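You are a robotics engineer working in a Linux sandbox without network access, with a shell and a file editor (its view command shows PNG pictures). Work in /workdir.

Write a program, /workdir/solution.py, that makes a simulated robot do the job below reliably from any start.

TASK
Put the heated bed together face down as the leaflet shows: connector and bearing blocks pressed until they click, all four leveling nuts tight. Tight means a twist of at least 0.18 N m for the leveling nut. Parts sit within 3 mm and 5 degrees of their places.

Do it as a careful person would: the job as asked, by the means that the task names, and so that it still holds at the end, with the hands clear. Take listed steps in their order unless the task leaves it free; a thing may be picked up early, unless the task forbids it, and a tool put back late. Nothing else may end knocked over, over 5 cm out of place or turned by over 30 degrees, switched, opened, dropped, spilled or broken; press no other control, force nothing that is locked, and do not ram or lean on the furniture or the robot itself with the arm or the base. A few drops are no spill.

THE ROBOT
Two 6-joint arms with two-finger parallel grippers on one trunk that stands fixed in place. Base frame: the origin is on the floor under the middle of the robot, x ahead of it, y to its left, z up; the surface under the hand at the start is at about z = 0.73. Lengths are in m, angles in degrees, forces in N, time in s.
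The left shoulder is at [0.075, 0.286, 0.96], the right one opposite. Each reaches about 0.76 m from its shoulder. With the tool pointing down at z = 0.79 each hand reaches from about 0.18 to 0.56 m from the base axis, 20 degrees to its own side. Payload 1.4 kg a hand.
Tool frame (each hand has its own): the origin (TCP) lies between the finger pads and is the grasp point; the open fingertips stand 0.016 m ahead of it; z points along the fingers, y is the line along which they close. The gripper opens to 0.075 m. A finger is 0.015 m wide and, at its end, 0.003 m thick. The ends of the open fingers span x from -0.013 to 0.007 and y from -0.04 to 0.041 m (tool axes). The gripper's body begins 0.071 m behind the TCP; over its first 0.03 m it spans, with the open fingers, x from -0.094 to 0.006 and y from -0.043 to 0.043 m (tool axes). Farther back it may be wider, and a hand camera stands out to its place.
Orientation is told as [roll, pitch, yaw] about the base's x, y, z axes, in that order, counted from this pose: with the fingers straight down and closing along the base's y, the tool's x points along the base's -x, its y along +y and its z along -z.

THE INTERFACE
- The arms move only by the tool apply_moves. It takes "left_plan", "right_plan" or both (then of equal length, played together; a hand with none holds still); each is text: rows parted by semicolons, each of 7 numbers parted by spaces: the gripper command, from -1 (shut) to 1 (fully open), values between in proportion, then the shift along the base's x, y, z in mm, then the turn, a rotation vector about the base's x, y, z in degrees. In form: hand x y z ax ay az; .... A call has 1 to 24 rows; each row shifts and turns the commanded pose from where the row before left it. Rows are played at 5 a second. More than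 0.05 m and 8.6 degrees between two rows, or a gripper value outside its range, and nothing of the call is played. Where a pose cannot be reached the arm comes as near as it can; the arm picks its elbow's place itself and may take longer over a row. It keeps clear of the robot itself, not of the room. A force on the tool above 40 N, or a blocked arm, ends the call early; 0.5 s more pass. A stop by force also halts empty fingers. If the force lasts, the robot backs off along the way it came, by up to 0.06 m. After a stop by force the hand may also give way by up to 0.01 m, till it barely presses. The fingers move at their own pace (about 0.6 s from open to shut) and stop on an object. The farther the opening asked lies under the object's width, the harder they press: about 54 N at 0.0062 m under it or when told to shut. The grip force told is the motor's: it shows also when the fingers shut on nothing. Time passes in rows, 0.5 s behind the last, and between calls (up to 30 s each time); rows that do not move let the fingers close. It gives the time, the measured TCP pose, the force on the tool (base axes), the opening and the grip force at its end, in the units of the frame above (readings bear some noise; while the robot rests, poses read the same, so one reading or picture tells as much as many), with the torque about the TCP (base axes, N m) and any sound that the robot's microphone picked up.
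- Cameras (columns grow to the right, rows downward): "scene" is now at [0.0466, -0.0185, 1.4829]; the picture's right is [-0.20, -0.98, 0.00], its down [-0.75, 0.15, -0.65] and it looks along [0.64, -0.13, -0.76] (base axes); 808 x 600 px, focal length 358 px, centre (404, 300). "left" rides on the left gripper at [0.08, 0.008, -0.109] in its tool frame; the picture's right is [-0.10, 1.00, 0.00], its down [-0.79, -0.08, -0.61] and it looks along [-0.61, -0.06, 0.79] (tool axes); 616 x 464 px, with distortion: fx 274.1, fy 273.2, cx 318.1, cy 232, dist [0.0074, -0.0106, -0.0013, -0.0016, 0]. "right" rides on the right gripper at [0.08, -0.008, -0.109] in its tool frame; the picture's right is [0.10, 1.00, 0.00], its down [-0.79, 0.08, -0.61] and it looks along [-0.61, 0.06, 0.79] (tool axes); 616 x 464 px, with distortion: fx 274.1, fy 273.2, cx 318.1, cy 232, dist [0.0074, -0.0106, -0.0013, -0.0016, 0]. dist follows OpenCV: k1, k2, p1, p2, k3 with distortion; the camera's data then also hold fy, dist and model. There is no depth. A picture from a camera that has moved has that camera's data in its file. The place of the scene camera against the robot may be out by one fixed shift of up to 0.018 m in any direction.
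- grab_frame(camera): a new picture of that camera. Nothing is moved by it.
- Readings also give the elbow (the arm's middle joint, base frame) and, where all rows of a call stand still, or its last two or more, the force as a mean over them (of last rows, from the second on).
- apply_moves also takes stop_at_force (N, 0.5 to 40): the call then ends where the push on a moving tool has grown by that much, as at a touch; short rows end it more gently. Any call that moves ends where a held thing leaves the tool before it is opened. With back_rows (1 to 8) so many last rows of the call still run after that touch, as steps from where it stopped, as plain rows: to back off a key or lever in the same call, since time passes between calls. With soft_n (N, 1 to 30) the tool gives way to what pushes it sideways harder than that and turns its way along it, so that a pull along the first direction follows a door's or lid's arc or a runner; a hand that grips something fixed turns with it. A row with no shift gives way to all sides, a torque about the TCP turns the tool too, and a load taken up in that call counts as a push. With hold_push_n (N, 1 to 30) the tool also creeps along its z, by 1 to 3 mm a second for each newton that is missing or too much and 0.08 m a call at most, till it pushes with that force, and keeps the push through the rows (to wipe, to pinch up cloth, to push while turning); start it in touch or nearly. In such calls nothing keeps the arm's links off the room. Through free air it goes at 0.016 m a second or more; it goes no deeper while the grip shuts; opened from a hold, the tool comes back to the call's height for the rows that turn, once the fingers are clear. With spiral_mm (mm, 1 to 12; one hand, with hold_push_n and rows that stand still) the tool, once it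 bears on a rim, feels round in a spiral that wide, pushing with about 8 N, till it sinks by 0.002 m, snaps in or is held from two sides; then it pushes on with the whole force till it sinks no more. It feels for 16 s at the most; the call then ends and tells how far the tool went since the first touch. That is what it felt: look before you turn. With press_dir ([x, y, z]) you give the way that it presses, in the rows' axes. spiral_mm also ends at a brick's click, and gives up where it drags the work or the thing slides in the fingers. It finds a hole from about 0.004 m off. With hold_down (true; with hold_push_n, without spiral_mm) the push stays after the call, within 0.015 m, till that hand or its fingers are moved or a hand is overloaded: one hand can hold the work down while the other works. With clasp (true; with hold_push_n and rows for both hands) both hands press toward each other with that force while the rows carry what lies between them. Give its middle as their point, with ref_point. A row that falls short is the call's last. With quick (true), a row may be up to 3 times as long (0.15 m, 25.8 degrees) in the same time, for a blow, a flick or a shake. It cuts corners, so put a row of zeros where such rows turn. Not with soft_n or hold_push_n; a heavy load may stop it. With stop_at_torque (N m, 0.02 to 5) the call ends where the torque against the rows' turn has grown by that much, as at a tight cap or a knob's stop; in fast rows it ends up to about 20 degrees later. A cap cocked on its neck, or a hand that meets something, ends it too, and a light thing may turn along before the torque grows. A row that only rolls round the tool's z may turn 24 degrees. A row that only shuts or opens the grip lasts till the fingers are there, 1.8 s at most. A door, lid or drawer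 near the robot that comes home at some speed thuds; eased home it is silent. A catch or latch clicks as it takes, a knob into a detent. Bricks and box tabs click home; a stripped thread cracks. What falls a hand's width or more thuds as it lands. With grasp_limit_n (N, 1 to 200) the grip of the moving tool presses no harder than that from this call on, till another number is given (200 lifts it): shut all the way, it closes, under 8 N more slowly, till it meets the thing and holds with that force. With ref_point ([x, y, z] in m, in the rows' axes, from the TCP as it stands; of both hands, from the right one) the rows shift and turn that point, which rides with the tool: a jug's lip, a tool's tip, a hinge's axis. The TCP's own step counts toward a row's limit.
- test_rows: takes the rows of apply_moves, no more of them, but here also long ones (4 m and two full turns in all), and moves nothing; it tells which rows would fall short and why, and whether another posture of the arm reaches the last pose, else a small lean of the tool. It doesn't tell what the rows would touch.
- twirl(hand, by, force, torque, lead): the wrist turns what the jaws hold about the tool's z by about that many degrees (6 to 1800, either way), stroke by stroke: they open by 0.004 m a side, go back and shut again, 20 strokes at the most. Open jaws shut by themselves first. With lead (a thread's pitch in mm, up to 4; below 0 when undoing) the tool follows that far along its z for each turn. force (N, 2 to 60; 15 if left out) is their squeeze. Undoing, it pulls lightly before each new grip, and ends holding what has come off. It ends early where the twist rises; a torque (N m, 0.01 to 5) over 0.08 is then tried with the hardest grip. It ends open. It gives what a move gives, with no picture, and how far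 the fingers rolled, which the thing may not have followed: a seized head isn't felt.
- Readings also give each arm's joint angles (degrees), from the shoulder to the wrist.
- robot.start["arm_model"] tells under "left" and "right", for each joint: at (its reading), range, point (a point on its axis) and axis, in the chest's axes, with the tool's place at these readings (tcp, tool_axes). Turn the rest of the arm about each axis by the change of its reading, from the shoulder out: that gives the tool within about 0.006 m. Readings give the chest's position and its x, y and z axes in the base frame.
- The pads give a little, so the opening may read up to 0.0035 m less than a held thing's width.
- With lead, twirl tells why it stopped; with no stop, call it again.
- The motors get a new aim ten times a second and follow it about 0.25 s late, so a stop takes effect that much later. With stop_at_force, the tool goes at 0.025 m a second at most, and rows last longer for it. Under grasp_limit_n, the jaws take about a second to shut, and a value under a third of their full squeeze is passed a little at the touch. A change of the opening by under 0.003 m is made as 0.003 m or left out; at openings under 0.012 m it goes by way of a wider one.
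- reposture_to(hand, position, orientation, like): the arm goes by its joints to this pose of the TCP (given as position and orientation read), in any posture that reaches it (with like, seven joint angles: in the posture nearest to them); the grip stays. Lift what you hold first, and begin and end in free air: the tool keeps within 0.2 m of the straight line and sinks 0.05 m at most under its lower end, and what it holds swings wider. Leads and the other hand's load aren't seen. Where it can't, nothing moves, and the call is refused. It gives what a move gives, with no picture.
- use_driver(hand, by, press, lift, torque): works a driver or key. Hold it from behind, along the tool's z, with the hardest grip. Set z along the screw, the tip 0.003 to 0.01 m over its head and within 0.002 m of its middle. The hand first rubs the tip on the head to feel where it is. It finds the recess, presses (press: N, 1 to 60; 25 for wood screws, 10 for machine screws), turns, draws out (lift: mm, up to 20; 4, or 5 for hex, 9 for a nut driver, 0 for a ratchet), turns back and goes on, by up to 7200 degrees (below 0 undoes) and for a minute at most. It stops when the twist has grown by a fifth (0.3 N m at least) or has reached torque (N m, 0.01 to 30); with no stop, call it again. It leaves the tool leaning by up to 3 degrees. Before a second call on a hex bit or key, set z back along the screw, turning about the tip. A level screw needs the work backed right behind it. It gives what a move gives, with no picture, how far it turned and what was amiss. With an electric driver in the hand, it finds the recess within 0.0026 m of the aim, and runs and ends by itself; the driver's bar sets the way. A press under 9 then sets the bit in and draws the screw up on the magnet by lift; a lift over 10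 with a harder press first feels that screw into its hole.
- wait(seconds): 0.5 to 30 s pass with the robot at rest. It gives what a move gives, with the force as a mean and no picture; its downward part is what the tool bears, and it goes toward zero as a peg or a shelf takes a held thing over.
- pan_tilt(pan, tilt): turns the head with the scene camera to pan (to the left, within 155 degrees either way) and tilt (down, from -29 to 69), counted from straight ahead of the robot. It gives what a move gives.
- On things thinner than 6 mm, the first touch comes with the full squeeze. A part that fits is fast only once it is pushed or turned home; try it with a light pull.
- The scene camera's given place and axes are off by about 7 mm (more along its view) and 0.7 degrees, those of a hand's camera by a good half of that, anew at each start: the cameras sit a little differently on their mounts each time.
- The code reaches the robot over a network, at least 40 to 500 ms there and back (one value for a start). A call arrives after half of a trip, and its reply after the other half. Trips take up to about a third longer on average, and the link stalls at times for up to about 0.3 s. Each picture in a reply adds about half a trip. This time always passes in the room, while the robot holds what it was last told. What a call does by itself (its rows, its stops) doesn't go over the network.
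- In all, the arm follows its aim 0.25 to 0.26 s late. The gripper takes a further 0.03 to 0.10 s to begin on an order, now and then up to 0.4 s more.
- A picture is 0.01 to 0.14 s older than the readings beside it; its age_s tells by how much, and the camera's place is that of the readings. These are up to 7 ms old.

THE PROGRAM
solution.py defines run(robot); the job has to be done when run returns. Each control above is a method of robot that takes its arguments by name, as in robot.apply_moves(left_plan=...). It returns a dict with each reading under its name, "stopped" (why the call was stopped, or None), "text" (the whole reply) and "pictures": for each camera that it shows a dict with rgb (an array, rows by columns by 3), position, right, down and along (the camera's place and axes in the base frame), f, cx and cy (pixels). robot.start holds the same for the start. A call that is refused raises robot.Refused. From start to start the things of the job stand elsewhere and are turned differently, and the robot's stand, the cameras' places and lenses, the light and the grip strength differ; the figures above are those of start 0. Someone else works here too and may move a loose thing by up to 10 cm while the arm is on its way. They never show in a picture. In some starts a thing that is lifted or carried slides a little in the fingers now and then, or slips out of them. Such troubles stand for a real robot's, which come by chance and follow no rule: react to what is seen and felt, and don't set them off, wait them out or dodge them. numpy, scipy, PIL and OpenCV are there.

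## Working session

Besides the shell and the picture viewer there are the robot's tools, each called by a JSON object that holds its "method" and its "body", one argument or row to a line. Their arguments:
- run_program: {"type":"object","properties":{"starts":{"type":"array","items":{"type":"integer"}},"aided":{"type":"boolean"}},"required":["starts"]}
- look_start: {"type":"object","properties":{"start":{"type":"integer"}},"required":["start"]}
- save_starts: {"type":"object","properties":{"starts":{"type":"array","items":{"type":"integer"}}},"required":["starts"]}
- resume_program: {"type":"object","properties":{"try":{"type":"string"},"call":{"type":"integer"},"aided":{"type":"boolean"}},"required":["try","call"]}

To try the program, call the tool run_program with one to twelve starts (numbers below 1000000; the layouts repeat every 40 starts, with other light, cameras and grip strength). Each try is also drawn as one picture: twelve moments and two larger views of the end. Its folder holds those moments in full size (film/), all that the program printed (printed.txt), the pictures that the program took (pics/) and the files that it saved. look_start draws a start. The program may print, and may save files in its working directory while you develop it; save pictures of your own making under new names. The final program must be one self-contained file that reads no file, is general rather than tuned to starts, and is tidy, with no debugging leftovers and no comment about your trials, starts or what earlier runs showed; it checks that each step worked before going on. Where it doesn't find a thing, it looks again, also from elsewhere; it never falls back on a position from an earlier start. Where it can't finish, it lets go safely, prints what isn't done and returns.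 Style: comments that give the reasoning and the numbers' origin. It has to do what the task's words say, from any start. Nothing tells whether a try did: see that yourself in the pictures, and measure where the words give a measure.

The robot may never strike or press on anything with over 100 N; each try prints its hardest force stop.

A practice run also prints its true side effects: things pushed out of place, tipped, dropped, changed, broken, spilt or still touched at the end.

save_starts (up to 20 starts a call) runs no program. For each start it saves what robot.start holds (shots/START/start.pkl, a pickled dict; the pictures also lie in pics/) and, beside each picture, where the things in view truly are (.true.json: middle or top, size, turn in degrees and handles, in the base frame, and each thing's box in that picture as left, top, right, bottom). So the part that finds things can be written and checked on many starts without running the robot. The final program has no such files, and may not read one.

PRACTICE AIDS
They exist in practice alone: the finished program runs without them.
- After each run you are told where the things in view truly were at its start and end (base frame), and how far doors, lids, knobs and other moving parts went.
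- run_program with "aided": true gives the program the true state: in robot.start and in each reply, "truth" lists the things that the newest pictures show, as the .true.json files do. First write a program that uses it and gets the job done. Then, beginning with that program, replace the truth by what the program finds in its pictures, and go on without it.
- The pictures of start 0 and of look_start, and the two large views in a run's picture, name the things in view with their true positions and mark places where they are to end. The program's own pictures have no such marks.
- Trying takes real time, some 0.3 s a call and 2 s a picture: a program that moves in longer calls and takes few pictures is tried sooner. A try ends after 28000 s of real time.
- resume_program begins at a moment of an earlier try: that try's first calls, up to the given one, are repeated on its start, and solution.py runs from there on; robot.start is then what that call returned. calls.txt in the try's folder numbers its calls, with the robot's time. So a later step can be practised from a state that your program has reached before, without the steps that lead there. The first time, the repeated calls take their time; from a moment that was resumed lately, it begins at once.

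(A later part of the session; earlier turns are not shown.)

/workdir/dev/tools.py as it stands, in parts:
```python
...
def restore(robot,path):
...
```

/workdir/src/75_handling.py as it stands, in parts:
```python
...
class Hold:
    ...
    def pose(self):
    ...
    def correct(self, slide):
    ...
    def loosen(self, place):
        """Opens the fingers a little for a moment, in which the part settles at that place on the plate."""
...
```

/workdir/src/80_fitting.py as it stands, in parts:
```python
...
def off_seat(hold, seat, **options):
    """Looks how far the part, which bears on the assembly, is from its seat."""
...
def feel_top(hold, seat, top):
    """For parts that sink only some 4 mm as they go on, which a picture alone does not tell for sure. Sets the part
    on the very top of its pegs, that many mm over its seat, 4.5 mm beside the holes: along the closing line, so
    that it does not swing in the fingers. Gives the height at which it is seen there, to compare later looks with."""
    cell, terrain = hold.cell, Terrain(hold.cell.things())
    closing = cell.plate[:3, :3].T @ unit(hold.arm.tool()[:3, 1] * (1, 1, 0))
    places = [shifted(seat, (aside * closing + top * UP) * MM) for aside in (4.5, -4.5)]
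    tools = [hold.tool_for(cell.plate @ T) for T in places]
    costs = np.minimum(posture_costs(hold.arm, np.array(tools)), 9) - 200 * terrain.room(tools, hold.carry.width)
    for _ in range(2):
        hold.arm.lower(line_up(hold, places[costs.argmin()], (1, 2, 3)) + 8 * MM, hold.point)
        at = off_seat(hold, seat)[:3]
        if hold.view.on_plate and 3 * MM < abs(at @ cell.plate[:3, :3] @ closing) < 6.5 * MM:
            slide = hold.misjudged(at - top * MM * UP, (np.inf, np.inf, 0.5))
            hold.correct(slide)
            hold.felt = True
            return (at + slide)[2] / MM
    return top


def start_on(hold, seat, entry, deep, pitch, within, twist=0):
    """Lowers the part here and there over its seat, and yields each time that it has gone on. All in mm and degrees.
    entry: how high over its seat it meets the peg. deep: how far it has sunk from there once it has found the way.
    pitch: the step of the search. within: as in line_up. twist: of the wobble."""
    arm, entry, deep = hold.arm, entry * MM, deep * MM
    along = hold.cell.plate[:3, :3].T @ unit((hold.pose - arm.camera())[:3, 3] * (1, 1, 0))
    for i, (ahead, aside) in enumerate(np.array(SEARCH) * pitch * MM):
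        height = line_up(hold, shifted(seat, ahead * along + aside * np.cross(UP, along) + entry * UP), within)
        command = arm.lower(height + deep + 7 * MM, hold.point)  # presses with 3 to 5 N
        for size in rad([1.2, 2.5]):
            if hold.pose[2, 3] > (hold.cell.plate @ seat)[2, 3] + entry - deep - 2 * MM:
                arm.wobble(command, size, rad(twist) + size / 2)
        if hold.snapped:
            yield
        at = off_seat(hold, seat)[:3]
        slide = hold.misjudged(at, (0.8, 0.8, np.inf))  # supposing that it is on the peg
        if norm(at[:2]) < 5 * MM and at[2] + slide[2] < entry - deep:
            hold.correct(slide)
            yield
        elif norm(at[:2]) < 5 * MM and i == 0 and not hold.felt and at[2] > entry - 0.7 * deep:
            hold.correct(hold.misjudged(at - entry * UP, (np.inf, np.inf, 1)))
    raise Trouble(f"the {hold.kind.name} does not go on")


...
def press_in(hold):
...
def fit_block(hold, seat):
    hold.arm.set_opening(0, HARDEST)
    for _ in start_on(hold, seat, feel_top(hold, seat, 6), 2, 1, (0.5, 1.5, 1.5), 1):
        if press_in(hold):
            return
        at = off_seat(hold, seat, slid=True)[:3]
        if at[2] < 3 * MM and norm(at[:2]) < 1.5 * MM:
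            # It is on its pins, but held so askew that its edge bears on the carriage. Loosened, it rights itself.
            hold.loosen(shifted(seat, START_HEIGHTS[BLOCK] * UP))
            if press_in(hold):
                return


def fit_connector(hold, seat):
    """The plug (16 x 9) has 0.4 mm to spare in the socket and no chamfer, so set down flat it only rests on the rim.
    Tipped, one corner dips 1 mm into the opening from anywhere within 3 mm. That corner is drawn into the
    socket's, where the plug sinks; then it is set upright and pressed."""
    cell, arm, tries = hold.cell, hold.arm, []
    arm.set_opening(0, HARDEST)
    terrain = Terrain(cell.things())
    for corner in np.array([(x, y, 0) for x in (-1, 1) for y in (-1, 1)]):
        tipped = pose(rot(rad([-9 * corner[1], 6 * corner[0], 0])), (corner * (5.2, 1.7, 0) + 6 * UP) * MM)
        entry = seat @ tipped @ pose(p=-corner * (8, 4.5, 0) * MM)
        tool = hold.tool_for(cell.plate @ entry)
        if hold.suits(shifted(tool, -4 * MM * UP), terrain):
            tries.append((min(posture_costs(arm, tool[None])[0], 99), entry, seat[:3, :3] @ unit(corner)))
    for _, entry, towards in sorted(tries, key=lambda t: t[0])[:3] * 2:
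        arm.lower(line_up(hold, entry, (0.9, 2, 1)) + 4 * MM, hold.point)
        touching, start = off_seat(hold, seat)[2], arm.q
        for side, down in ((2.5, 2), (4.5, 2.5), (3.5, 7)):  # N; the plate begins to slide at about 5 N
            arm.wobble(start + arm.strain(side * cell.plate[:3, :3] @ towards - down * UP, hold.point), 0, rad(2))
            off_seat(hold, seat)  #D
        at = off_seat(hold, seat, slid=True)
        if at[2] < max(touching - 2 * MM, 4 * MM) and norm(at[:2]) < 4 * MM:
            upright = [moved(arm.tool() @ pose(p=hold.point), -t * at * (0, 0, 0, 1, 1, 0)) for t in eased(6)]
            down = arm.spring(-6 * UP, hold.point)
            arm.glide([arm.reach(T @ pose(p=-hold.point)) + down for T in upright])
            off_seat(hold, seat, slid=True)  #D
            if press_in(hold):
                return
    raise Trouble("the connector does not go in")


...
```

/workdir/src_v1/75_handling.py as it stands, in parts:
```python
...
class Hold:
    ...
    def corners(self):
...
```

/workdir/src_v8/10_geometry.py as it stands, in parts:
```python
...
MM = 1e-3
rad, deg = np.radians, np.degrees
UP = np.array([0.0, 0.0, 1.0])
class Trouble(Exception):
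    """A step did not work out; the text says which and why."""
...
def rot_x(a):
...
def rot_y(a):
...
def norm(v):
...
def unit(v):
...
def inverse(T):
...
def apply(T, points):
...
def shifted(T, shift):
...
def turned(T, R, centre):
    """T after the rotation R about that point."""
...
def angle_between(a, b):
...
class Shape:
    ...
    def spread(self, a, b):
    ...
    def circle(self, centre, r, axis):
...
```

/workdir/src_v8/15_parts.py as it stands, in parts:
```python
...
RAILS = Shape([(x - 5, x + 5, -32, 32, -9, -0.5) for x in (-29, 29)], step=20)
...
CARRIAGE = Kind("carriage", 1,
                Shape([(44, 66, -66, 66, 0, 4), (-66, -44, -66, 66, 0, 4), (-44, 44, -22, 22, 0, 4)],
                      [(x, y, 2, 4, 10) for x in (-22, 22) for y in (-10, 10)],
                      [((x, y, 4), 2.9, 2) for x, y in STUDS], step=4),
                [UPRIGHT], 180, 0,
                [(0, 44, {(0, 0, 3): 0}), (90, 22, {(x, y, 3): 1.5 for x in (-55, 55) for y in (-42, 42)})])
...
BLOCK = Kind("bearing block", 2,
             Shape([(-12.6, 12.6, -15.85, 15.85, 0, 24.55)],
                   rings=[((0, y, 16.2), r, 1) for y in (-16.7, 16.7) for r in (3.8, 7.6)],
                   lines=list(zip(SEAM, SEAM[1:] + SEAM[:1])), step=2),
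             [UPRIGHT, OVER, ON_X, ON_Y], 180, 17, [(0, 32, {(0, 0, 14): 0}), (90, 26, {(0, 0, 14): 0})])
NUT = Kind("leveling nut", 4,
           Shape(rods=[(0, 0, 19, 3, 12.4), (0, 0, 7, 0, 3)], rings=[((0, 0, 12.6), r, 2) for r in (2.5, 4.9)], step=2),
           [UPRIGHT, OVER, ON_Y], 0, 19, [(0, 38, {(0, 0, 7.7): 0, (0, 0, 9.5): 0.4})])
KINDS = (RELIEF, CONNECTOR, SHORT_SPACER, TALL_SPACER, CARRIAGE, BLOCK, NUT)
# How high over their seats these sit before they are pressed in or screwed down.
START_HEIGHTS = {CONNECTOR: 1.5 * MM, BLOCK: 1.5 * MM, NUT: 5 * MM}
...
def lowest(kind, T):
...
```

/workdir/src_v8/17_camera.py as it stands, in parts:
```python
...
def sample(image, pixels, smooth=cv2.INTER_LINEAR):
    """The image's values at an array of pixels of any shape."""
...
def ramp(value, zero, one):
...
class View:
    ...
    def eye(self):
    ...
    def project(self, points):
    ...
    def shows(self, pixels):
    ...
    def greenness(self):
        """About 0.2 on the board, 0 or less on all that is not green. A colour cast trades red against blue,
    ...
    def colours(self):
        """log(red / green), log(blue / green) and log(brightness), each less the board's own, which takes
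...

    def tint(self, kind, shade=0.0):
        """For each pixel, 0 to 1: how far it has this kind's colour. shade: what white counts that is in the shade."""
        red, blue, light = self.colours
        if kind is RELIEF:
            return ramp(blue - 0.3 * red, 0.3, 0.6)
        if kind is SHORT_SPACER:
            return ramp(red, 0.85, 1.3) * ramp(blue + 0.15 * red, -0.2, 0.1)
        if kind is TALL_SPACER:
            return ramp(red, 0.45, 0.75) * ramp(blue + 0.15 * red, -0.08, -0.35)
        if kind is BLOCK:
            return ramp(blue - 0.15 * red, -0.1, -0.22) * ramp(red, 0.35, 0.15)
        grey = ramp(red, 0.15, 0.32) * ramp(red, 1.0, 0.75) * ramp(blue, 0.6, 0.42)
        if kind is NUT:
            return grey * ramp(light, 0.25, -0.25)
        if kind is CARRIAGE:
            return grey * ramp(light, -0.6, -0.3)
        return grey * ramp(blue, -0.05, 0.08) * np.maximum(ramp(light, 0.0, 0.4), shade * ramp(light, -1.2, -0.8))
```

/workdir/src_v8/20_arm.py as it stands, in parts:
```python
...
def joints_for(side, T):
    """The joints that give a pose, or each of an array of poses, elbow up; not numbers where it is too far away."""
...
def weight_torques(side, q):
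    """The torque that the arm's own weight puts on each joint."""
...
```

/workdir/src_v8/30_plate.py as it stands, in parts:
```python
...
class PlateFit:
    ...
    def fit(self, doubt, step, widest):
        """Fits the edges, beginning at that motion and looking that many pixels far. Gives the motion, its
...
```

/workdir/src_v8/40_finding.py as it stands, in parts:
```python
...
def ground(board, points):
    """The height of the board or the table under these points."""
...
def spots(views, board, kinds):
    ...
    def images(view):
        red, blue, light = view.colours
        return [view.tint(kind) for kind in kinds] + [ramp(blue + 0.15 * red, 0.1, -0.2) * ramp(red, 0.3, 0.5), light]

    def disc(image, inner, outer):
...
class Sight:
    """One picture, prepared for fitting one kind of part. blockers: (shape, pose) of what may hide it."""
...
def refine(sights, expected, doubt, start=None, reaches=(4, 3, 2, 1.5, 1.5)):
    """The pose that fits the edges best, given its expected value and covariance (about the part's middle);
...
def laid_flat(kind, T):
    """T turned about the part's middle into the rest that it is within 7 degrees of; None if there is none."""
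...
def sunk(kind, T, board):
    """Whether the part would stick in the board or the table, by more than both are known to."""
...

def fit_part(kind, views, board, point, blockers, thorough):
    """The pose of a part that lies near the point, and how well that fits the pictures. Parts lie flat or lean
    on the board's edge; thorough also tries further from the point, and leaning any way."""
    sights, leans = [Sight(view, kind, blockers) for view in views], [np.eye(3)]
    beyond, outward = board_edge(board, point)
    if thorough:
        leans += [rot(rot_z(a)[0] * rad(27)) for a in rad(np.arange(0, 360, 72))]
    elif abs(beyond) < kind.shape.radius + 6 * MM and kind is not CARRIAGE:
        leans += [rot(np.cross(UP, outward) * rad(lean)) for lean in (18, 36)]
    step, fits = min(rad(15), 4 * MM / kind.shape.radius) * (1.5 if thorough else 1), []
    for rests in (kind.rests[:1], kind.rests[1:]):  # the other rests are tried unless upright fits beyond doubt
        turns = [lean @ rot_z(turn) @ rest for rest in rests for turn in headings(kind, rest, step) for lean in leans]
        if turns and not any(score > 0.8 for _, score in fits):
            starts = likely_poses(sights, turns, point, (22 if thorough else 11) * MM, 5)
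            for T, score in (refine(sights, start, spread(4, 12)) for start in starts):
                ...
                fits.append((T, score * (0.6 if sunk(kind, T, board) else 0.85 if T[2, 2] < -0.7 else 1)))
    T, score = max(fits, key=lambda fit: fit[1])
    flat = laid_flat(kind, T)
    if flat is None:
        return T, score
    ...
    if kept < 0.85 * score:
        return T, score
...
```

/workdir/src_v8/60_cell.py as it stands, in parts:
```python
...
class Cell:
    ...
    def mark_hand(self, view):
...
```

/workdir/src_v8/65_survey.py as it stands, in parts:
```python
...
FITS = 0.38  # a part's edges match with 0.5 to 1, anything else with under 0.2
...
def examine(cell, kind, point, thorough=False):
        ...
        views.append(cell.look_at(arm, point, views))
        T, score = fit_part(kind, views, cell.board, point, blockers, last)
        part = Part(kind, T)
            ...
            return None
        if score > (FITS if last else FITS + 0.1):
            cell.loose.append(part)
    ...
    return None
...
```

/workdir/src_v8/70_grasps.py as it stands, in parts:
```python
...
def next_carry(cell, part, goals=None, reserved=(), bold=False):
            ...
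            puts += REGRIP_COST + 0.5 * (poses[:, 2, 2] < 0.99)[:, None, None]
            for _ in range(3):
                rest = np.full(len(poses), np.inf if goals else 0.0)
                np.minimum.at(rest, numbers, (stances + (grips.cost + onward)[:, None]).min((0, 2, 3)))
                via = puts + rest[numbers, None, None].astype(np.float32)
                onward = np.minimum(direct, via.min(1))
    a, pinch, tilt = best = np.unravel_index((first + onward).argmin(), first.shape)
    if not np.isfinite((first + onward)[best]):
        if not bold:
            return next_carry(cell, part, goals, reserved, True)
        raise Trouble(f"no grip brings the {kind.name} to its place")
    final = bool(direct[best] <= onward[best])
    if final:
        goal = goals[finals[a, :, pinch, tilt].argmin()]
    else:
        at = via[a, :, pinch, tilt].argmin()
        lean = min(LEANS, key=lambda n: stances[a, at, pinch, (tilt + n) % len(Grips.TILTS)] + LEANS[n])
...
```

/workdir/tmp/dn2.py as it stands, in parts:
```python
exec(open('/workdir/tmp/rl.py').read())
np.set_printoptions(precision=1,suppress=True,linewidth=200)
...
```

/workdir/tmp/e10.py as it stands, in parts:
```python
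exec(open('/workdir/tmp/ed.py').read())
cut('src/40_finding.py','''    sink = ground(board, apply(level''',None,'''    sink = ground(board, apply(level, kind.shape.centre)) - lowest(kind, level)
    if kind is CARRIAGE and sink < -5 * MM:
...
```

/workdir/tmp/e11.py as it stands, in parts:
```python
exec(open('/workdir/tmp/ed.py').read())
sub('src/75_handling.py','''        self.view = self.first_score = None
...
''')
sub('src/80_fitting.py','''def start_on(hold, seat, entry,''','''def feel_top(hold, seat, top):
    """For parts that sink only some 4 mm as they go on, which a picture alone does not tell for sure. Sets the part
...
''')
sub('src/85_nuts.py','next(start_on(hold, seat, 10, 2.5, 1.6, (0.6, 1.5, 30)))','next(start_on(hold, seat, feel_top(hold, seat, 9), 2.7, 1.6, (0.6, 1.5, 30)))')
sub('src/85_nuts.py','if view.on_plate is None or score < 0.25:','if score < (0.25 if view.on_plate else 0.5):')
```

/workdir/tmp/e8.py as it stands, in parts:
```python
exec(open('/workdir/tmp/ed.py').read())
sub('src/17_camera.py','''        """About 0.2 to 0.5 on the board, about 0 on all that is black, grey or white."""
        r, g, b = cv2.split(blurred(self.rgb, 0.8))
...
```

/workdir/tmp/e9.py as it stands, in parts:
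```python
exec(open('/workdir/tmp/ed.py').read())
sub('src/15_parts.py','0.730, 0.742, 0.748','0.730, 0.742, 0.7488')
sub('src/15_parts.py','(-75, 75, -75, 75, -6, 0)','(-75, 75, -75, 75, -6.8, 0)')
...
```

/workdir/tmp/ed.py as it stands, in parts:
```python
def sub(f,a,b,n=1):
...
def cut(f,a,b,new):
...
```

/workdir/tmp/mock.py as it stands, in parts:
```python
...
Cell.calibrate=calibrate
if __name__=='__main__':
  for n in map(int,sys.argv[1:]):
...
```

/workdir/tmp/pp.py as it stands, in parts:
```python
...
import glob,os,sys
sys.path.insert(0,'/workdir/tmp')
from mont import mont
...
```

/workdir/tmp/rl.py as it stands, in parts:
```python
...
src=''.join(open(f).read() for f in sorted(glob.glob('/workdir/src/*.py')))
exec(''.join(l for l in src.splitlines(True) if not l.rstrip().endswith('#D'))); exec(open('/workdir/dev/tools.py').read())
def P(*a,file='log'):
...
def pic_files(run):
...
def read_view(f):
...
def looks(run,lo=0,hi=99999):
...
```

```bash
cd /workdir && cat > tmp/e12.py <<'EOF'
exec(open('/workdir/tmp/ed.py').read())
import re
for f in ('src/80_fitting.py','src/85_nuts.py'):
    s=open('/workdir/'+f).read(); s=re.sub(r'next\((start_on\(.*\))\)\n',r'\1\n',s); open('/workdir/'+f,'w').write(s)
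sub('src/80_fitting.py','over its seat, and yields each time that it has gone on. All in mm and degrees.','over its seat until it has gone on. All in mm and degrees.')
sub('src/80_fitting.py','''        if hold.snapped:
            yield
''','''        if hold.snapped:
            return
''')
sub('src/80_fitting.py','''            hold.correct(slide)
            yield
        elif norm''','''            hold.correct(slide)
            return
        if norm''')
cut('src/80_fitting.py','''    for _ in start_on(hold, seat, feel_top''','''def fit_connector''','''    for _ in range(3):
        start_on(hold, seat, feel_top(hold, seat, 6), 2.3, 1, (0.5, 1.5, 1.5), 1)
        if press_in(hold):
            return
        at = off_seat(hold, seat, slid=True)[:3]
        if at[2] < 3 * MM and norm(at[:2]) < 1.5 * MM:
            # It is on its pins, but held so askew that its edge bears on the carriage. Loosened, it rights itself.
            hold.loosen(shifted(seat, START_HEIGHTS[BLOCK] * UP))
            if press_in(hold):
                return
        hold.felt = False  # pressing may have shifted it in the fingers
    raise Trouble("the bearing block does not click")


''')
EOF
python3 tmp/e12.py; grep -n "start_on" src/*.py; ls runs | tail -12; cat lg.sh; cat tmp/pp.py
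```

```text
src/80_fitting.py:75:def start_on(hold, seat, entry, deep, pitch, within, twist=0):
src/80_fitting.py:133:    start_on(hold, seat, 29.5, 5, 1.6, (0.6, 2, 1.5))
src/80_fitting.py:134:    start_on(hold, seat, 7, 3, 0, (3, 3, 1.2), 3)
src/80_fitting.py:139:    start_on(hold, seat, 29.5 - seat[2, 3] / MM, 5, 1.6, (0.6, 2, 30))
src/80_fitting.py:144:    start_on(hold, seat, 12, 4, 1.2, (0.6, 1.5, 0.5))
src/80_fitting.py:151:        start_on(hold, seat, feel_top(hold, seat, 6), 2.3, 1, (0.5, 1.5, 1.5), 1)
src/85_nuts.py:28:    start_on(hold, seat, feel_top(hold, seat, 9), 2.7, 1.6, (0.6, 1.5, 30))
035_start7
036_start24
037_start63
037_start66
037_start69
037_start71
037_start72
037_start74
037_start75
037_start76
037_start77
037_start78
#!/bin/bash
grep -v "^   look\|^spots\|^examine\|^  take\|^  shut" /workdir/runs/$1/log.txt | cut -c1-${2:-200}
"""pp.py RUN cols scale call...: montage of the full pictures of these calls (lo-hi ranges allowed)"""
import glob,os,sys
sys.path.insert(0,'/workdir/tmp')
from mont import mont
run=sys.argv[1]
calls=[int(l.split()[0]) for l in open(f'/workdir/runs/{run}/calls.txt') if 'grab_frame' in l]
fs=sorted(glob.glob(f'/workdir/runs/{run}/pics/*.png'),key=lambda f:int(os.path.basename(f).split('_')[0])); fs=[f for f in fs if not os.path.basename(f).startswith('000')]
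d=dict(zip(calls[-len(fs):],fs)); sel=[]
for a in sys.argv[4:]:
    lo,hi=(a.split('-')+[a])[:2]; sel+=[c for c in d if int(lo)<=c<=int(hi)]
print(sel)
mont([d[c] for c in sel],'/workdir/tmp/m.jpg',int(sys.argv[2]),float(sys.argv[3]))
```

```bash
cd /workdir && python3 tmp/pp.py 037_start74 3 0.8 1069-1075 && cp tmp/m.jpg tmp/m1.jpg; python3 tmp/pp.py 037_start71 3 0.8 703-712; grep -n "#107[0-9]" runs/037_start74/log.txt | cut -c1-220; grep -n "#70[0-9]\|#71[0-3]" runs/037_start71/log.txt | cut -c1-220
```

```text
[1071, 1073]
[703, 705, 707, 709]
382:examine leveling nut False 0.58 [ 425.  -325.9  765.6] [ 421.6 -332.   761. ] tilt 90.01 #1073 TRUE-mine [-0.3  2.7  0. ] tilt 90 yaw -0
384:  take leveling nut 0.5 [-1.3 -0.5  0.   0.   0.   1. ] 0 open 66.0 room 13.48 gap [  0.5  -0.6 -32.4  -0.2  -0.5   1.2] #1077 TRUE-mine [1.1 3.2 0. ] tilt 90 yaw 0
385:  take leveling nut 0.52 [ 0.2  0.1 -0.   0.  -0.  -0.6] 0 open 66.0 room 13.48 gap [ 0.6  0.3  0.6 -0.3 -0.2 -0.5] #1079 TRUE-mine [0.9 3.2 0. ] tilt 90 yaw -0
260:examine bearing block False 0.56 [500.  -87.5 752. ] [499.  -88.3 754.3] tilt 0.0 #709 TRUE-mine [0.4 0.3 0.7] tilt 90 yaw -64
264:  take bearing block 0.57 [-0.2 -0.6 -0.   0.   0.  -1. ] 68 open 60.0 room 13.0 gap [  0.6  -0.8 -24.4  -0.   -0.1  -0.8] #713 TRUE-mine [0.6 0.9 0.7] tilt 90 yaw -63
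```

View /workdir/tmp/m1.jpg

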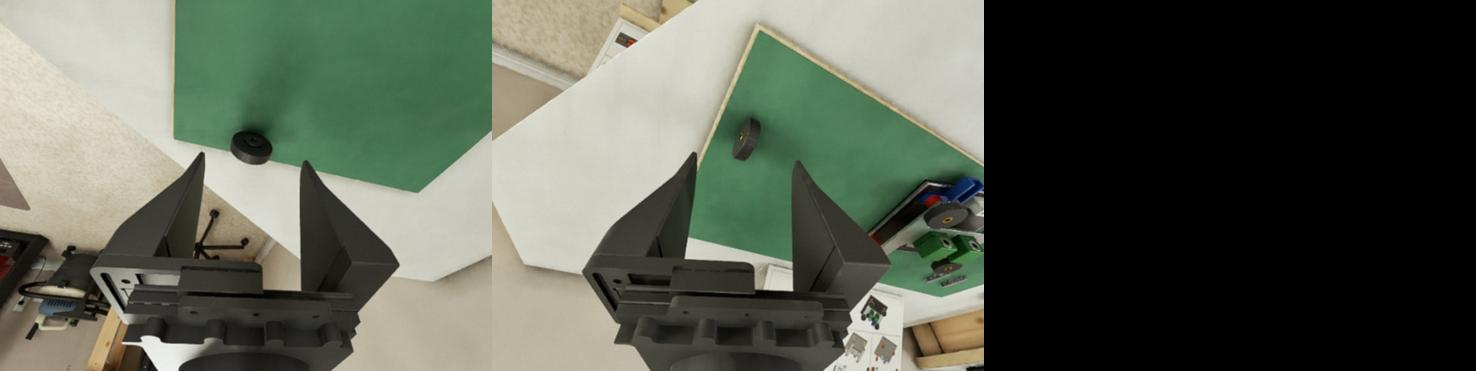

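View /workdir/tmp/m.jpg

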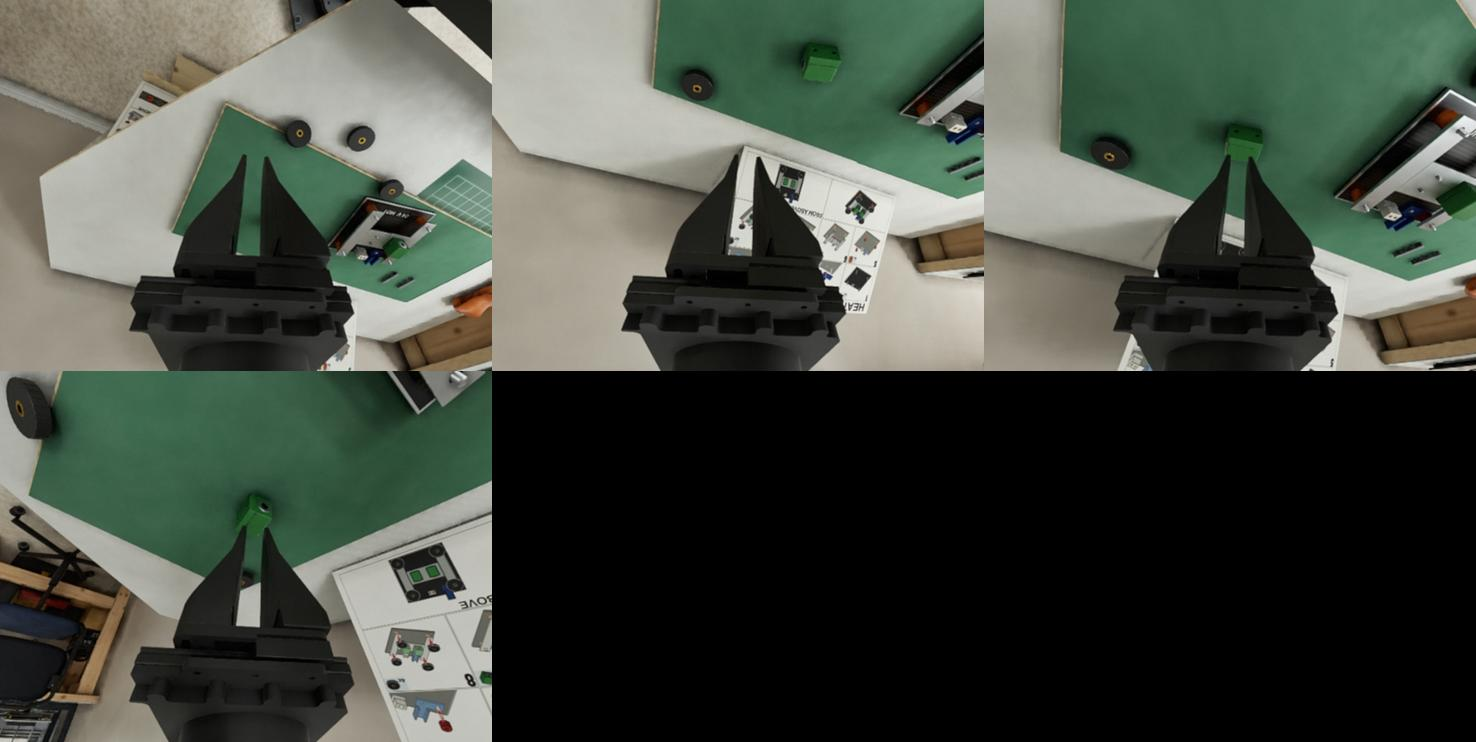

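```bash
cd /workdir && cat >> tmp/rl.py <<'EOF'
def cell_at(run,call):
    cs=sorted(glob.glob(f'/workdir/runs/{run}/c[01]*.pkl'),key=lambda f:int(f[:-4].split('_')[-1]))
    cs=[c for c in cs if int(c[:-4].split('_')[-1])<=call] or cs[:1]
    return restore(None,cs[-1])
def posed_view(run,call,cell,opening=0.06,fs=None):
    f=(fs or pic_files(run))[call]; v=read_view(f); side='left' if 'left' in f else 'right'; arm=cell.arms[side]
    q=joints_for(side,v.pose@inverse(arm.mount)); v.arm,v.state,v.opening,v.call=arm,(q,weight_torques(side,q),np.zeros(6)),opening,call
    cell.mark_hand(v); return v
EOF
cat > tmp/al.py <<'EOF'
exec(open('/workdir/tmp/rl.py').read())
import re
def alikes(kind):
    if kind is NUT: return [turned(np.eye(4),rot_x(a),np.array([0,0,7.7])*MM) for a in (0,np.pi)]
    return [turned(np.eye(4),rot_y(a*np.pi/2),np.array([0,0,12.3])*MM) for a in range(4)]
def marks(kind):
    a=np.arange(12)*np.pi/6; c,s=np.cos(a),np.sin(a)
    if kind is NUT: return np.c_[3.7*c,3.7*s,12.6+0*c]*MM
    return np.vstack([np.c_[r*c,y+0*c,16.2+r*s] for y in (-16.7,16.7) for r in (6,)])*MM
def evidence(sight,kind,T):
    pts=marks(kind); eye=apply(inverse(T),sight.view.eye); px=sight.view.project(apply(T,pts))
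    n=np.array([0,0,1.]) +0*pts if kind is NUT else np.sign(pts*(0,1,0))
    facing=(unit(eye-pts)*n).sum(1); vis=sight.view.shows(px)&(facing>0.2)
    return vis.sum(), (sample(sight.tint,px)[vis].mean() if vis.any() else np.nan), facing.max()
if __name__=='__main__':
  for run in sys.argv[1:]:
    fs=pic_files(run); calls=sorted(fs)
    for v in looks(run):
        if v.name.startswith('ex') and v.kind in (NUT,BLOCK) and float(v.name.split()[1])>0.38:
            cell=cell_at(run,v.call); v0=posed_view(run,calls[calls.index(v.call)-1],cell,v.opening,fs)
            sights=[Sight(x,v.kind) for x in (v0,v)]
            print(run,v.call,v.kind.name,v.name,'tilt',round(deg(angle_between(v.T[:3,2],UP))))
            for L in alikes(v.kind):
                T,sc=refine(sights,v.T@L,spread(4,12))
                print('     ',round(sc,2),[tuple(np.round(evidence(s,v.kind,T),2).tolist()) for s in sights])
EOF
OMP_NUM_THREADS=1 timeout 500 python3 -u tmp/al.py 037_start74 037_start71 2>&1 | head -120
```

```text
037_start74 90 bearing block ex 0.58 tilt 0
      0.56 [(12.0, 0.32, 0.33), (12.0, 0.01, 0.47)]
      0.52 [(12.0, 0.73, 0.33), (12.0, 0.65, 0.45)]
      0.52 [(12.0, 0.75, 0.34), (12.0, 0.73, 0.44)]
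      0.51 [(12.0, 0.61, 0.34), (12.0, 0.63, 0.46)]
037_start74 94 bearing block ex 0.56 tilt 0
      0.55 [(12.0, 0.01, 0.41), (12.0, 0.13, 0.39)]
      0.49 [(12.0, 0.48, 0.43), (12.0, 0.76, 0.35)]
      0.53 [(12.0, 0.58, 0.39), (12.0, 0.74, 0.38)]
      0.49 [(12.0, 0.54, 0.44), (12.0, 0.69, 0.36)]
037_start74 98 leveling nut ex 0.69 tilt 0
      0.69 [(12.0, 0.37, 0.81), (12.0, 0.48, 0.83)]
      0.62 [(0.0, nan, -0.81), (0.0, nan, -0.82)]
037_start74 102 leveling nut ex 0.68 tilt 0
      0.68 [(12.0, 0.05, 0.8), (12.0, 0.24, 0.82)]
      0.59 [(0.0, nan, -0.8), (0.0, nan, -0.81)]
037_start74 106 leveling nut ex 0.66 tilt 0
      0.67 [(12.0, 0.35, 0.64), (12.0, 0.37, 0.51)]
      0.61 [(0.0, nan, -0.63), (0.0, nan, -0.5)]
037_start74 124 leveling nut ex 0.64 tilt 42
      0.73 [(0.0, nan, 0.0), (0.0, nan, 0.1)]
      0.63 [(0.0, nan, -0.05), (0.0, nan, -0.15)]
037_start74 148 bearing block ex 0.63 tilt 0
      0.64 [(0.0, nan, -0.06), (12.0, 0.02, 0.52)]
      0.59 [(0.0, nan, -0.05), (12.0, 0.57, 0.52)]
      0.62 [(0.0, nan, -0.06), (12.0, 0.68, 0.5)]
      0.58 [(0.0, nan, -0.03), (12.0, 0.63, 0.54)]
037_start74 1073 leveling nut ex 0.58 tilt 90
      0.61 [(12.0, 0.98, 0.54), (0.0, nan, -0.28)]
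      0.61 [(0.0, nan, -0.56), (12.0, 0.96, 0.24)]
037_start74 1143 leveling nut ex 0.44 tilt 67
      0.52 [(0.0, nan, -0.04), (0.0, nan, -0.27)]
      0.5 [(0.0, nan, 0.0), (12.0, 1.0, 0.24)]
037_start71 100 bearing block ex 0.46 tilt 0
      0.43 [(12.0, 0.19, 0.45), (0.0, nan, 0.14)]
      0.4 [(12.0, 0.65, 0.45), (0.0, nan, 0.13)]
      0.41 [(12.0, 0.68, 0.45), (0.0, nan, 0.12)]
      0.41 [(12.0, 0.69, 0.45), (0.0, nan, 0.13)]
037_start71 103 bearing block ex 0.49 tilt 0
      0.47 [(0.0, nan, 0.17), (12.0, 0.03, 0.49)]
      0.44 [(0.0, nan, 0.18), (12.0, 0.59, 0.49)]
      0.44 [(0.0, nan, 0.17), (12.0, 0.71, 0.48)]
      0.44 [(0.0, nan, 0.19), (12.0, 0.61, 0.48)]
037_start71 107 bearing block ex 0.51 tilt 0
      0.46 [(12.0, 0.16, 0.65), (0.0, nan, 0.11)]
      0.31 [(12.0, 0.0, 0.67), (0.0, nan, 0.13)]
      0.31 [(12.0, 0.52, 0.64), (0.0, nan, 0.1)]
      0.32 [(12.0, 0.59, 0.67), (0.0, nan, 0.13)]
037_start71 111 leveling nut ex 0.57 tilt 0
      0.54 [(12.0, 0.61, 0.82), (12.0, 0.36, 0.62)]
      0.53 [(0.0, nan, -0.8), (0.0, nan, -0.62)]
037_start71 115 leveling nut ex 0.90 tilt 0
      0.9 [(12.0, 0.99, 0.94), (12.0, 0.0, 0.79)]
      0.79 [(0.0, nan, -0.94), (0.0, nan, -0.8)]
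037_start71 121 leveling nut ex 0.78 tilt 0
      0.64 [(12.0, 0.79, 0.82), (12.0, 0.43, 0.8)]
      0.61 [(0.0, nan, -0.82), (0.0, nan, -0.8)]
037_start71 126 leveling nut ex 0.76 tilt 38
      0.76 [(12.0, 0.08, 0.76), (12.0, 0.01, 0.93)]
      0.65 [(0.0, nan, -0.77), (0.0, nan, -0.92)]
037_start71 709 bearing block ex 0.56 tilt 0
      0.56 [(0.0, nan, 0.07), (12.0, 0.4, 0.59)]
      0.56 [(0.0, nan, 0.07), (12.0, 0.18, 0.57)]
      0.54 [(0.0, nan, 0.06), (12.0, 0.59, 0.57)]
      0.53 [(0.0, nan, 0.07), (12.0, 0.65, 0.58)]
037_start71 938 bearing block ex 0.50 tilt 90
      0.5 [(0.0, nan, 0.08), (12.0, 0.14, 0.56)]
      0.45 [(0.0, nan, 0.09), (12.0, 0.72, 0.55)]
      0.43 [(0.0, nan, 0.09), (12.0, 0.71, 0.56)]
      0.46 [(0.0, nan, 0.08), (12.0, 0.62, 0.56)]
037_start71 982 bearing block ex 0.59 tilt 90
      0.58 [(0.0, nan, 0.01), (12.0, 0.08, 0.54)]
      0.55 [(0.0, nan, 0.01), (12.0, 0.55, 0.53)]
      0.53 [(0.0, nan, -0.0), (12.0, 0.66, 0.53)]
      0.57 [(0.0, nan, 0.01), (12.0, 0.47, 0.55)]
037_start71 1008 bearing block ex 0.57 tilt 0
      0.57 [(0.0, nan, 0.09), (12.0, 0.0, 0.56)]
      0.55 [(0.0, nan, 0.1), (12.0, 0.53, 0.54)]
      0.55 [(0.0, nan, 0.09), (12.0, 0.65, 0.55)]
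      0.55 [(0.0, nan, 0.1), (12.0, 0.53, 0.55)]
037_start71 1910 leveling nut ex 0.42 tilt 22
      0.42 [(12.0, 0.84, 0.89), (12.0, 0.62, 0.68)]
      0.43 [(0.0, nan, -0.9), (0.0, nan, -0.69)]
```

```bash
cd /workdir && cat > tmp/e13.py <<'EOF'
exec(open('/workdir/tmp/ed.py').read())
sub('src/15_parts.py','''# How high over their seats these sit''','''# A block's four sides and a nut's two faces have much the same edges: these poses put one in another's place.
# What tells them apart are marks, the bearings' steel ends and the ring of brass: centre, radius and which way it faces.
LOOK_ALIKES = {BLOCK: [turned(np.eye(4), rot_y(k * np.pi / 2), 12.3 * MM * UP) for k in range(4)],
               NUT: [turned(np.eye(4), rot_x(k * np.pi), 7.7 * MM * UP) for k in range(2)]}
MARKS = {BLOCK: [((0, 16.7 * out, 16.2), 6, (0, out, 0)) for out in (1, -1)], NUT: [((0, 0, 12.6), 3.7, (0, 0, 1))]}
# How high over their seats these sit''')
sub('src/17_camera.py','''    def tint(self, kind, shade=0.0):''','''    def brass(self):
        red, blue, _ = self.colours
        return ramp(blue + 0.15 * red, 0.1, -0.2) * ramp(red, 0.3, 0.5)

    def tint(self, kind, shade=0.0):''')
sub('src/40_finding.py','''        red, blue, light = view.colours
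        return [view.tint(kind) for kind in kinds] + [ramp(blue + 0.15 * red, 0.1, -0.2) * ramp(red, 0.3, 0.5), light]
''','''        return [view.tint(kind) for kind in kinds] + [view.brass(), view.colours[2]]
''')
sub('src/40_finding.py','''def fit_part(kind, views, board, point, blockers, thorough):
    """The pose of a part that lies near the point, and how well that fits the pictures. Parts lie flat or lean
    on the board's edge; thorough also tries further from the point, and leaning any way."""
''','''def marks_shown(kind, sight, T):
    """Up to 0.3 where the part's marks face the camera and show, down to -0.3 where they should and do not."""
    view, total = sight.view, 0.0
    colour = cv2.dilate(view.brass(), np.ones((5, 5))) if kind is NUT else 1 - sight.tint
    for centre, r, normal in MARKS[kind]:
        ring = kind.shape.circle(np.array(centre) * MM, r * MM, np.abs(normal).argmax())[:, :3]
        facing, pixels = unit(apply(inverse(T), view.eye) - ring) @ normal, view.project(apply(T, ring))
        total += np.mean(np.clip(facing, 0, 0.6) * view.shows(pixels) * (sample(colour, pixels) - 0.5))
    return total


def right_way_round(kind, sights, T):
    """Of the poses that look like T, the one that has its marks where they show; and whether that is beyond doubt."""
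    fits = [refine(sights, T @ alike, spread(1.5, 3)) for alike in LOOK_ALIKES[kind]]
    worth = np.array([score + sum(marks_shown(kind, sight, T) for sight in sights) for T, score in fits])
    P('alikes', worth * 100, np.array([f[1] for f in fits]) * 100)  #D
    return *fits[worth.argmax()], np.diff(np.sort(worth))[-1] > 0.1


def fit_part(kind, views, board, point, blockers, thorough):
    """The pose of a part that lies near the point, how well that fits the pictures, and whether it is clear which
    way round it is. Parts lie flat or lean on the board's edge; thorough also tries further from the point, and
    leaning any way."""
''')
cut('src/40_finding.py','''    T, score = max(fits, key=lambda fit: fit[1])
    flat''',None,'''    (T, score), clear = max(fits, key=lambda fit: fit[1]), True
    if kind in LOOK_ALIKES and not sunk(kind, T, board):
        T, score, clear = right_way_round(kind, sights, T)
    flat = laid_flat(kind, T)
    if flat is None:
        return T, score, clear
    # What all but lies flat does lie flat, and its height is then known better than the pictures tell it.
    level, kept = refine(sights, flat, spread(2, (0.02, 0.02, 5)), reaches=(2, 1.5, 1.5))
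    if kept < 0.85 * score:
        return T, score, clear
    sink = ground(board, apply(level, kind.shape.centre)) - lowest(kind, level)
    if kind is CARRIAGE and sink < -5 * MM:
        sink -= RAILS.corners[:, 2].min()
    return shifted(level, sink * UP * (abs(sink) < 5 * MM)), kept, clear
''')
sub('src/65_survey.py','T, score = fit_part(','T, score, clear = fit_part(')
sub('src/65_survey.py','if score > (FITS if last else FITS + 0.1):','if score > FITS and (last or (clear and score > FITS + 0.1)):')
EOF
python3 tmp/e13.py; cat > tmp/al.py <<'EOF'
exec(open('/workdir/tmp/rl.py').read().replace("if not l.rstrip().endswith('#D')","if not l.rstrip().endswith('#D') or 'alikes' in l"))
def P(*a,**k): print('   ',*[np.round(x).astype(int).tolist() if isinstance(x,np.ndarray) else x for x in a],end=' ')
for run in sys.argv[1:]:
    fs=pic_files(run); calls=sorted(fs)
    for v in looks(run):
        if v.name.startswith('ex') and v.kind in (NUT,BLOCK) and float(v.name.split()[1])>0.38:
            cell=cell_at(run,v.call); v0=posed_view(run,calls[calls.index(v.call)-1],cell,v.opening,fs)
            sights=[Sight(x,v.kind) for x in (v0,v)]
            print(run[-2:],v.call,v.kind.name[-5:],v.name,'tilt',round(deg(angle_between(v.T[:3,2],UP))),end='')
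            T,sc,clear=right_way_round(v.kind,sights,refine(sights,v.T,spread(4,12))[0]); print(clear,'CHANGED' if T[:3,2]@v.T[:3,2]<.7 else '')
EOF
OMP_NUM_THREADS=1 timeout 550 python3 -u tmp/al.py 037_start{74,71,63,66,69,72,75,76,77,78} 2>&1 | cut -c1-130
```

```text
74 90 block ex 0.58 tilt 0    alikes [85, 39, 35, 42] [57, 52, 52, 51] True 
74 94 block ex 0.56 tilt 0    alikes [89, 43, 40, 43] [56, 52, 53, 51] True 
74 98 g nut ex 0.69 tilt 0    alikes [129, 62] [69, 62] True 
74 102 g nut ex 0.68 tilt 0    alikes [128, 59] [68, 59] True 
74 106 g nut ex 0.66 tilt 0    alikes [122, 61] [67, 61] True 
74 124 g nut ex 0.64 tilt 42    alikes [69, 65] [74, 65] False 
74 148 block ex 0.63 tilt 0    alikes [89, 55, 54, 52] [65, 58, 62, 57] True 
74 1073 g nut ex 0.58 tilt 90    alikes [34, 62] [61, 61] True CHANGED
74 1143 g nut ex 0.44 tilt 67    alikes [51, 38] [51, 50] True 
71 100 block ex 0.46 tilt 0    alikes [63, 37, 35, 32] [43, 39, 41, 40] True 
71 103 block ex 0.49 tilt 0    alikes [78, 46, 36, 39] [48, 45, 45, 45] True 
71 107 block ex 0.51 tilt 0    alikes [80, 49, 41, 43] [47, 44, 44, 44] True 
71 111 g nut ex 0.57 tilt 0    alikes [116, 52] [56, 52] True 
71 115 g nut ex 0.90 tilt 0    alikes [150, 80] [90, 80] True 
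71 121 g nut ex 0.78 tilt 0    alikes [124, 60] [64, 60] True 
71 126 g nut ex 0.76 tilt 38    alikes [136, 65] [76, 65] True 
71 709 block ex 0.56 tilt 0    alikes [62, 75, 48, 46] [56, 56, 54, 54] True CHANGED
71 938 block ex 0.50 tilt 90    alikes [72, 33, 31, 42] [50, 45, 43, 46] True 
71 982 block ex 0.59 tilt 90    alikes [81, 52, 45, 57] [58, 55, 53, 57] True 
71 1008 block ex 0.57 tilt 0    alikes [88, 58, 49, 53] [58, 55, 56, 55] True 
71 1910 g nut ex 0.42 tilt 22    alikes [85, 49] [50, 49] True 
63 90 block ex 0.61 tilt 0    alikes [84, 56, 54, 56] [59, 56, 57, 57] True 
63 94 block ex 0.42 tilt 29    alikes [57, 50, 45, 39] [41, 39, 40, 39] False 
63 100 g nut ex 0.66 tilt 0    alikes [126, 57] [66, 57] True 
63 104 g nut ex 0.94 tilt 0    alikes [155, 84] [95, 84] True 
63 108 g nut ex 0.66 tilt 0    alikes [127, 58] [67, 58] True 
63 112 g nut ex 0.65 tilt 0    alikes [123, 56] [63, 56] True 
63 131 block ex 0.46 tilt 32    alikes [50, 52, 51, 51] [45, 47, 46, 46] False CHANGED
63 134 block ex 0.50 tilt 29    alikes [86, 63, 47, 52] [53, 50, 49, 49] True 
63 160 g nut ex 0.63 tilt 0    alikes [120, 54] [60, 54] True 
63 195 block ex 0.56 tilt 0    alikes [77, 50, 52, 54] [54, 45, 51, 47] True 
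63 830 block ex 0.55 tilt 90    alikes [89, 77, 72, 70] [54, 48, 48, 48] True 
63 855 block ex 0.60 tilt 90    alikes [90, 66, 52, 66] [60, 56, 52, 57] True 
66 89 block ex 0.55 tilt 0    alikes [91, 47, 40, 45] [57, 52, 52, 51] True 
66 95 block ex 0.40 tilt 0    alikes [33, 36, 33, 29] [31, 36, 32, 34] False CHANGED
66 99 g nut ex 0.69 tilt 0    alikes [127, 56] [67, 56] True 
66 103 g nut ex 0.68 tilt 0    alikes [124, 52] [64, 52] True 
66 107 g nut ex 0.68 tilt 0    alikes [127, 56] [67, 56] True 
66 111 g nut ex 0.80 tilt 26    alikes [139, 65] [79, 65] True 
66 141 block ex 0.62 tilt 0    alikes [87, 73, 76, 82] [58, 54, 51, 54] False 
66 1336 g nut ex 0.69 tilt 0    alikes [125, 57] [66, 57] True 
66 1343 g nut ex 0.39 tilt 14    alikes [55, 33] [37, 33] True 
69 91 block ex 0.56 tilt 0    alikes [85, 59, 67, 68] [59, 53, 53, 54] True 
69 96 block ex 0.60 tilt 0    alikes [96, 58, 43, 51] [57, 58, 55, 58] True 
69 101 g nut ex 0.62 tilt 0    alikes [121, 55] [61, 55] True 
69 105 g nut ex 0.65 tilt 0    alikes [125, 58] [65, 58] True 
69 110 g nut ex 0.88 tilt 0    alikes [129, 67] [72, 67] True 
69 115 g nut ex 0.65 tilt 0    alikes [117, 54] [57, 54] True 
69 139 block ex 0.55 tilt 0    alikes [86, 61, 59, 59] [54, 48, 47, 47] True 
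72 91 block ex 0.60 tilt 0    alikes [95, 50, 54, 54] [60, 53, 56, 54] True 
72 96 block ex 0.66 tilt 0    alikes [91, 47, 53, 49] [65, 57, 62, 58] True 
72 101 g nut ex 0.75 tilt 0    alikes [127, 59] [68, 59] True 
72 106 g nut ex 0.67 tilt 0    alikes [124, 55] [64, 55] True 
72 111 g nut ex 0.67 tilt 0    alikes [127, 56] [67, 56] True 
72 115 g nut ex 0.79 tilt 0    alikes [128, 66] [77, 66] True 
72 149 block ex 0.60 tilt 0    alikes [84, 79, 76, 70] [58, 55, 54, 54] False 
72 177 g nut ex 0.84 tilt 0    alikes [151, 81] [91, 81] True 
72 207 g nut ex 0.78 tilt 0    alikes [137, 69] [77, 69] True 
72 232 g nut ex 0.69 tilt 0    alikes [128, 61] [68, 61] True 
75 92 block ex 0.59 tilt 0    alikes [92, 49, 40, 47] [55, 53, 52, 52] True 
75 96 block ex 0.57 tilt 0    alikes [96, 61, 52, 49] [60, 53, 56, 53] True 
75 100 g nut ex 0.64 tilt 0    alikes [117, 49] [57, 49] True 
75 104 g nut ex 0.69 tilt 0    alikes [130, 61] [70, 61] True 
75 108 g nut ex 0.84 tilt 0    alikes [128, 73] [84, 73] True 
75 112 g nut ex 0.67 tilt 0    alikes [123, 56] [63, 56] True 
76 90 block ex 0.58 tilt 0    alikes [93, 51, 44, 41] [59, 52, 54, 51] True 
76 94 block ex 0.52 tilt 0    alikes [83, 48, 44, 52] [52, 48, 49, 47] True 
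76 98 g nut ex 0.67 tilt 0    alikes [126, 56] [66, 56] True 
76 102 g nut ex 0.66 tilt 0    alikes [125, 54] [65, 54] True 
76 106 g nut ex 0.67 tilt 0    alikes [126, 57] [66, 57] True 
76 110 g nut ex 0.78 tilt 0    alikes [138, 67] [78, 67] True 
76 134 block ex 0.64 tilt 0    alikes [88, 53, 52, 53] [62, 57, 60, 58] True 
76 160 g nut ex 0.71 tilt 0    alikes [126, 58] [66, 58] True 
77 101 block ex 0.60 tilt 0    alikes [88, 52, 54, 56] [61, 53, 54, 55] True 
77 105 block ex 0.55 tilt 0    alikes [90, 51, 51, 55] [61, 53, 56, 53] True 
77 109 g nut ex 0.68 tilt 0    alikes [129, 59] [69, 59] True 
77 113 g nut ex 0.62 tilt 0    alikes [117, 52] [57, 52] True 
77 117 g nut ex 0.70 tilt 0    alikes [110, 52] [56, 52] True 
77 121 g nut ex 0.68 tilt 0    alikes [124, 57] [64, 57] True 
77 145 g nut ex 0.68 tilt 0    alikes [130, 63] [70, 63] True 
77 918 g nut ex 0.57 tilt 131    alikes [50, 42] [50, 49] False 
77 940 g nut ex 0.39 tilt 90    alikes [35, 39] [41, 39] False CHANGED
77 962 g nut ex 0.43 tilt 28    alikes [-30, 24] [25, 24] True CHANGED
77 1014 g nut ex 0.77 tilt 0    alikes [126, 58] [66, 58] True 
77 1049 g nut ex 0.63 tilt 90    alikes [59, 57] [59, 57] False 
78 92 block ex 0.61 tilt 0    alikes [79, 64, 73, 69] [60, 56, 57, 56] False 
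78 96 block ex 0.61 tilt 0    alikes [94, 62, 52, 51] [61, 55, 58, 54] True 
78 100 g nut ex 0.67 tilt 0    alikes [86, 49] [55, 49] True 
78 104 g nut ex 0.65 tilt 0    alikes [119, 52] [59, 52] True 
78 108 g nut ex 0.83 tilt 42    alikes [138, 67] [78, 67] True 
78 112 g nut ex 0.78 tilt 45    alikes [139, 71] [79, 71] True 
78 136 g nut ex 0.67 tilt 0    alikes [113, 46] [53, 46] True 
```

```bash
cd /workdir && cat > tmp/e14.py <<'EOF'
exec(open('/workdir/tmp/ed.py').read())
sub('src/40_finding.py','if kind is NUT else 1 - sight.tint','if kind is NUT else ramp(view.greenness(), 0.2, 0.08)')
sub('src/40_finding.py','''    P('alikes',''','''    worth += [0.06 * (T[2, 2] > 0.65) for T, _ in fits]  # parts mostly stand upright
    P('alikes',''')
EOF
python3 tmp/e14.py; sed -i 's/v.kind in (NUT,BLOCK)/v.kind in (BLOCK,)/' tmp/al.py; OMP_NUM_THREADS=1 timeout 550 python3 -u tmp/al.py 037_start{74,71,63,66,69,72,75,76,77,78} 2>&1 | cut -c1-130
```

```text
74 90 block ex 0.58 tilt 0    alikes [42, 14, 14, 17] [57, 52, 52, 51] True 
74 94 block ex 0.56 tilt 0    alikes [39, 16, 17, 20] [56, 52, 53, 51] True 
74 148 block ex 0.63 tilt 0    alikes [57, 37, 40, 37] [65, 58, 62, 57] True 
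71 100 block ex 0.46 tilt 0    alikes [30, 13, 14, 13] [43, 39, 41, 40] True 
71 103 block ex 0.49 tilt 0    alikes [34, 15, 14, 14] [48, 45, 45, 45] True 
71 107 block ex 0.51 tilt 0    alikes [33, 16, 13, 10] [47, 44, 44, 44] True 
71 709 block ex 0.56 tilt 0    alikes [35, 34, 26, 26] [56, 56, 54, 54] False 
71 938 block ex 0.50 tilt 90    alikes [27, 15, 15, 24] [50, 45, 43, 46] False 
71 982 block ex 0.59 tilt 90    alikes [42, 29, 29, 42] [58, 55, 53, 57] False 
71 1008 block ex 0.57 tilt 0    alikes [46, 26, 28, 28] [58, 55, 56, 55] True 
63 90 block ex 0.61 tilt 0    alikes [52, 35, 36, 36] [59, 56, 57, 57] True 
63 94 block ex 0.42 tilt 29    alikes [38, 27, 28, 29] [41, 39, 40, 39] False 
63 131 block ex 0.46 tilt 32    alikes [48, 45, 44, 43] [45, 47, 46, 46] False 
63 134 block ex 0.50 tilt 29    alikes [66, 40, 36, 42] [53, 50, 49, 49] True 
63 195 block ex 0.56 tilt 0    alikes [60, 39, 37, 34] [54, 45, 51, 47] True 
63 830 block ex 0.55 tilt 90    alikes [89, 66, 48, 61] [54, 48, 48, 48] True 
63 855 block ex 0.60 tilt 90    alikes [47, 33, 35, 49] [60, 56, 52, 57] False CHANGED
66 89 block ex 0.55 tilt 0    alikes [48, 17, 17, 19] [57, 52, 52, 51] True 
66 95 block ex 0.40 tilt 0    alikes [2, 4, -4, 2] [31, 36, 32, 34] False CHANGED
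66 141 block ex 0.62 tilt 0    alikes [91, 64, 64, 66] [58, 54, 51, 54] True 
69 91 block ex 0.56 tilt 0    alikes [88, 52, 52, 53] [59, 53, 53, 54] True 
69 96 block ex 0.60 tilt 0    alikes [42, 26, 21, 26] [57, 58, 55, 58] True 
69 139 block ex 0.55 tilt 0    alikes [92, 55, 47, 53] [54, 48, 47, 47] True 
72 91 block ex 0.60 tilt 0    alikes [43, 21, 24, 21] [60, 53, 56, 54] True 
72 96 block ex 0.66 tilt 0    alikes [52, 29, 34, 30] [65, 57, 62, 58] True 
72 149 block ex 0.60 tilt 0    alikes [90, 65, 66, 63] [58, 55, 54, 54] True 
75 92 block ex 0.59 tilt 0    alikes [35, 16, 13, 16] [55, 53, 52, 52] True 
75 96 block ex 0.57 tilt 0    alikes [46, 22, 23, 19] [60, 53, 56, 53] True 
76 90 block ex 0.58 tilt 0    alikes [39, 19, 21, 17] [59, 52, 54, 51] True 
76 94 block ex 0.52 tilt 0    alikes [39, 21, 20, 17] [52, 48, 49, 47] True 
76 134 block ex 0.64 tilt 0    alikes [50, 32, 34, 32] [62, 57, 60, 58] True 
77 101 block ex 0.60 tilt 0    alikes [92, 47, 50, 51] [61, 53, 54, 55] True 
77 105 block ex 0.55 tilt 0    alikes [52, 27, 30, 28] [61, 53, 56, 53] True 
78 92 block ex 0.61 tilt 0    alikes [85, 57, 63, 60] [60, 56, 57, 56] True 
78 96 block ex 0.61 tilt 0    alikes [45, 22, 26, 26] [61, 55, 58, 54] True 
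```

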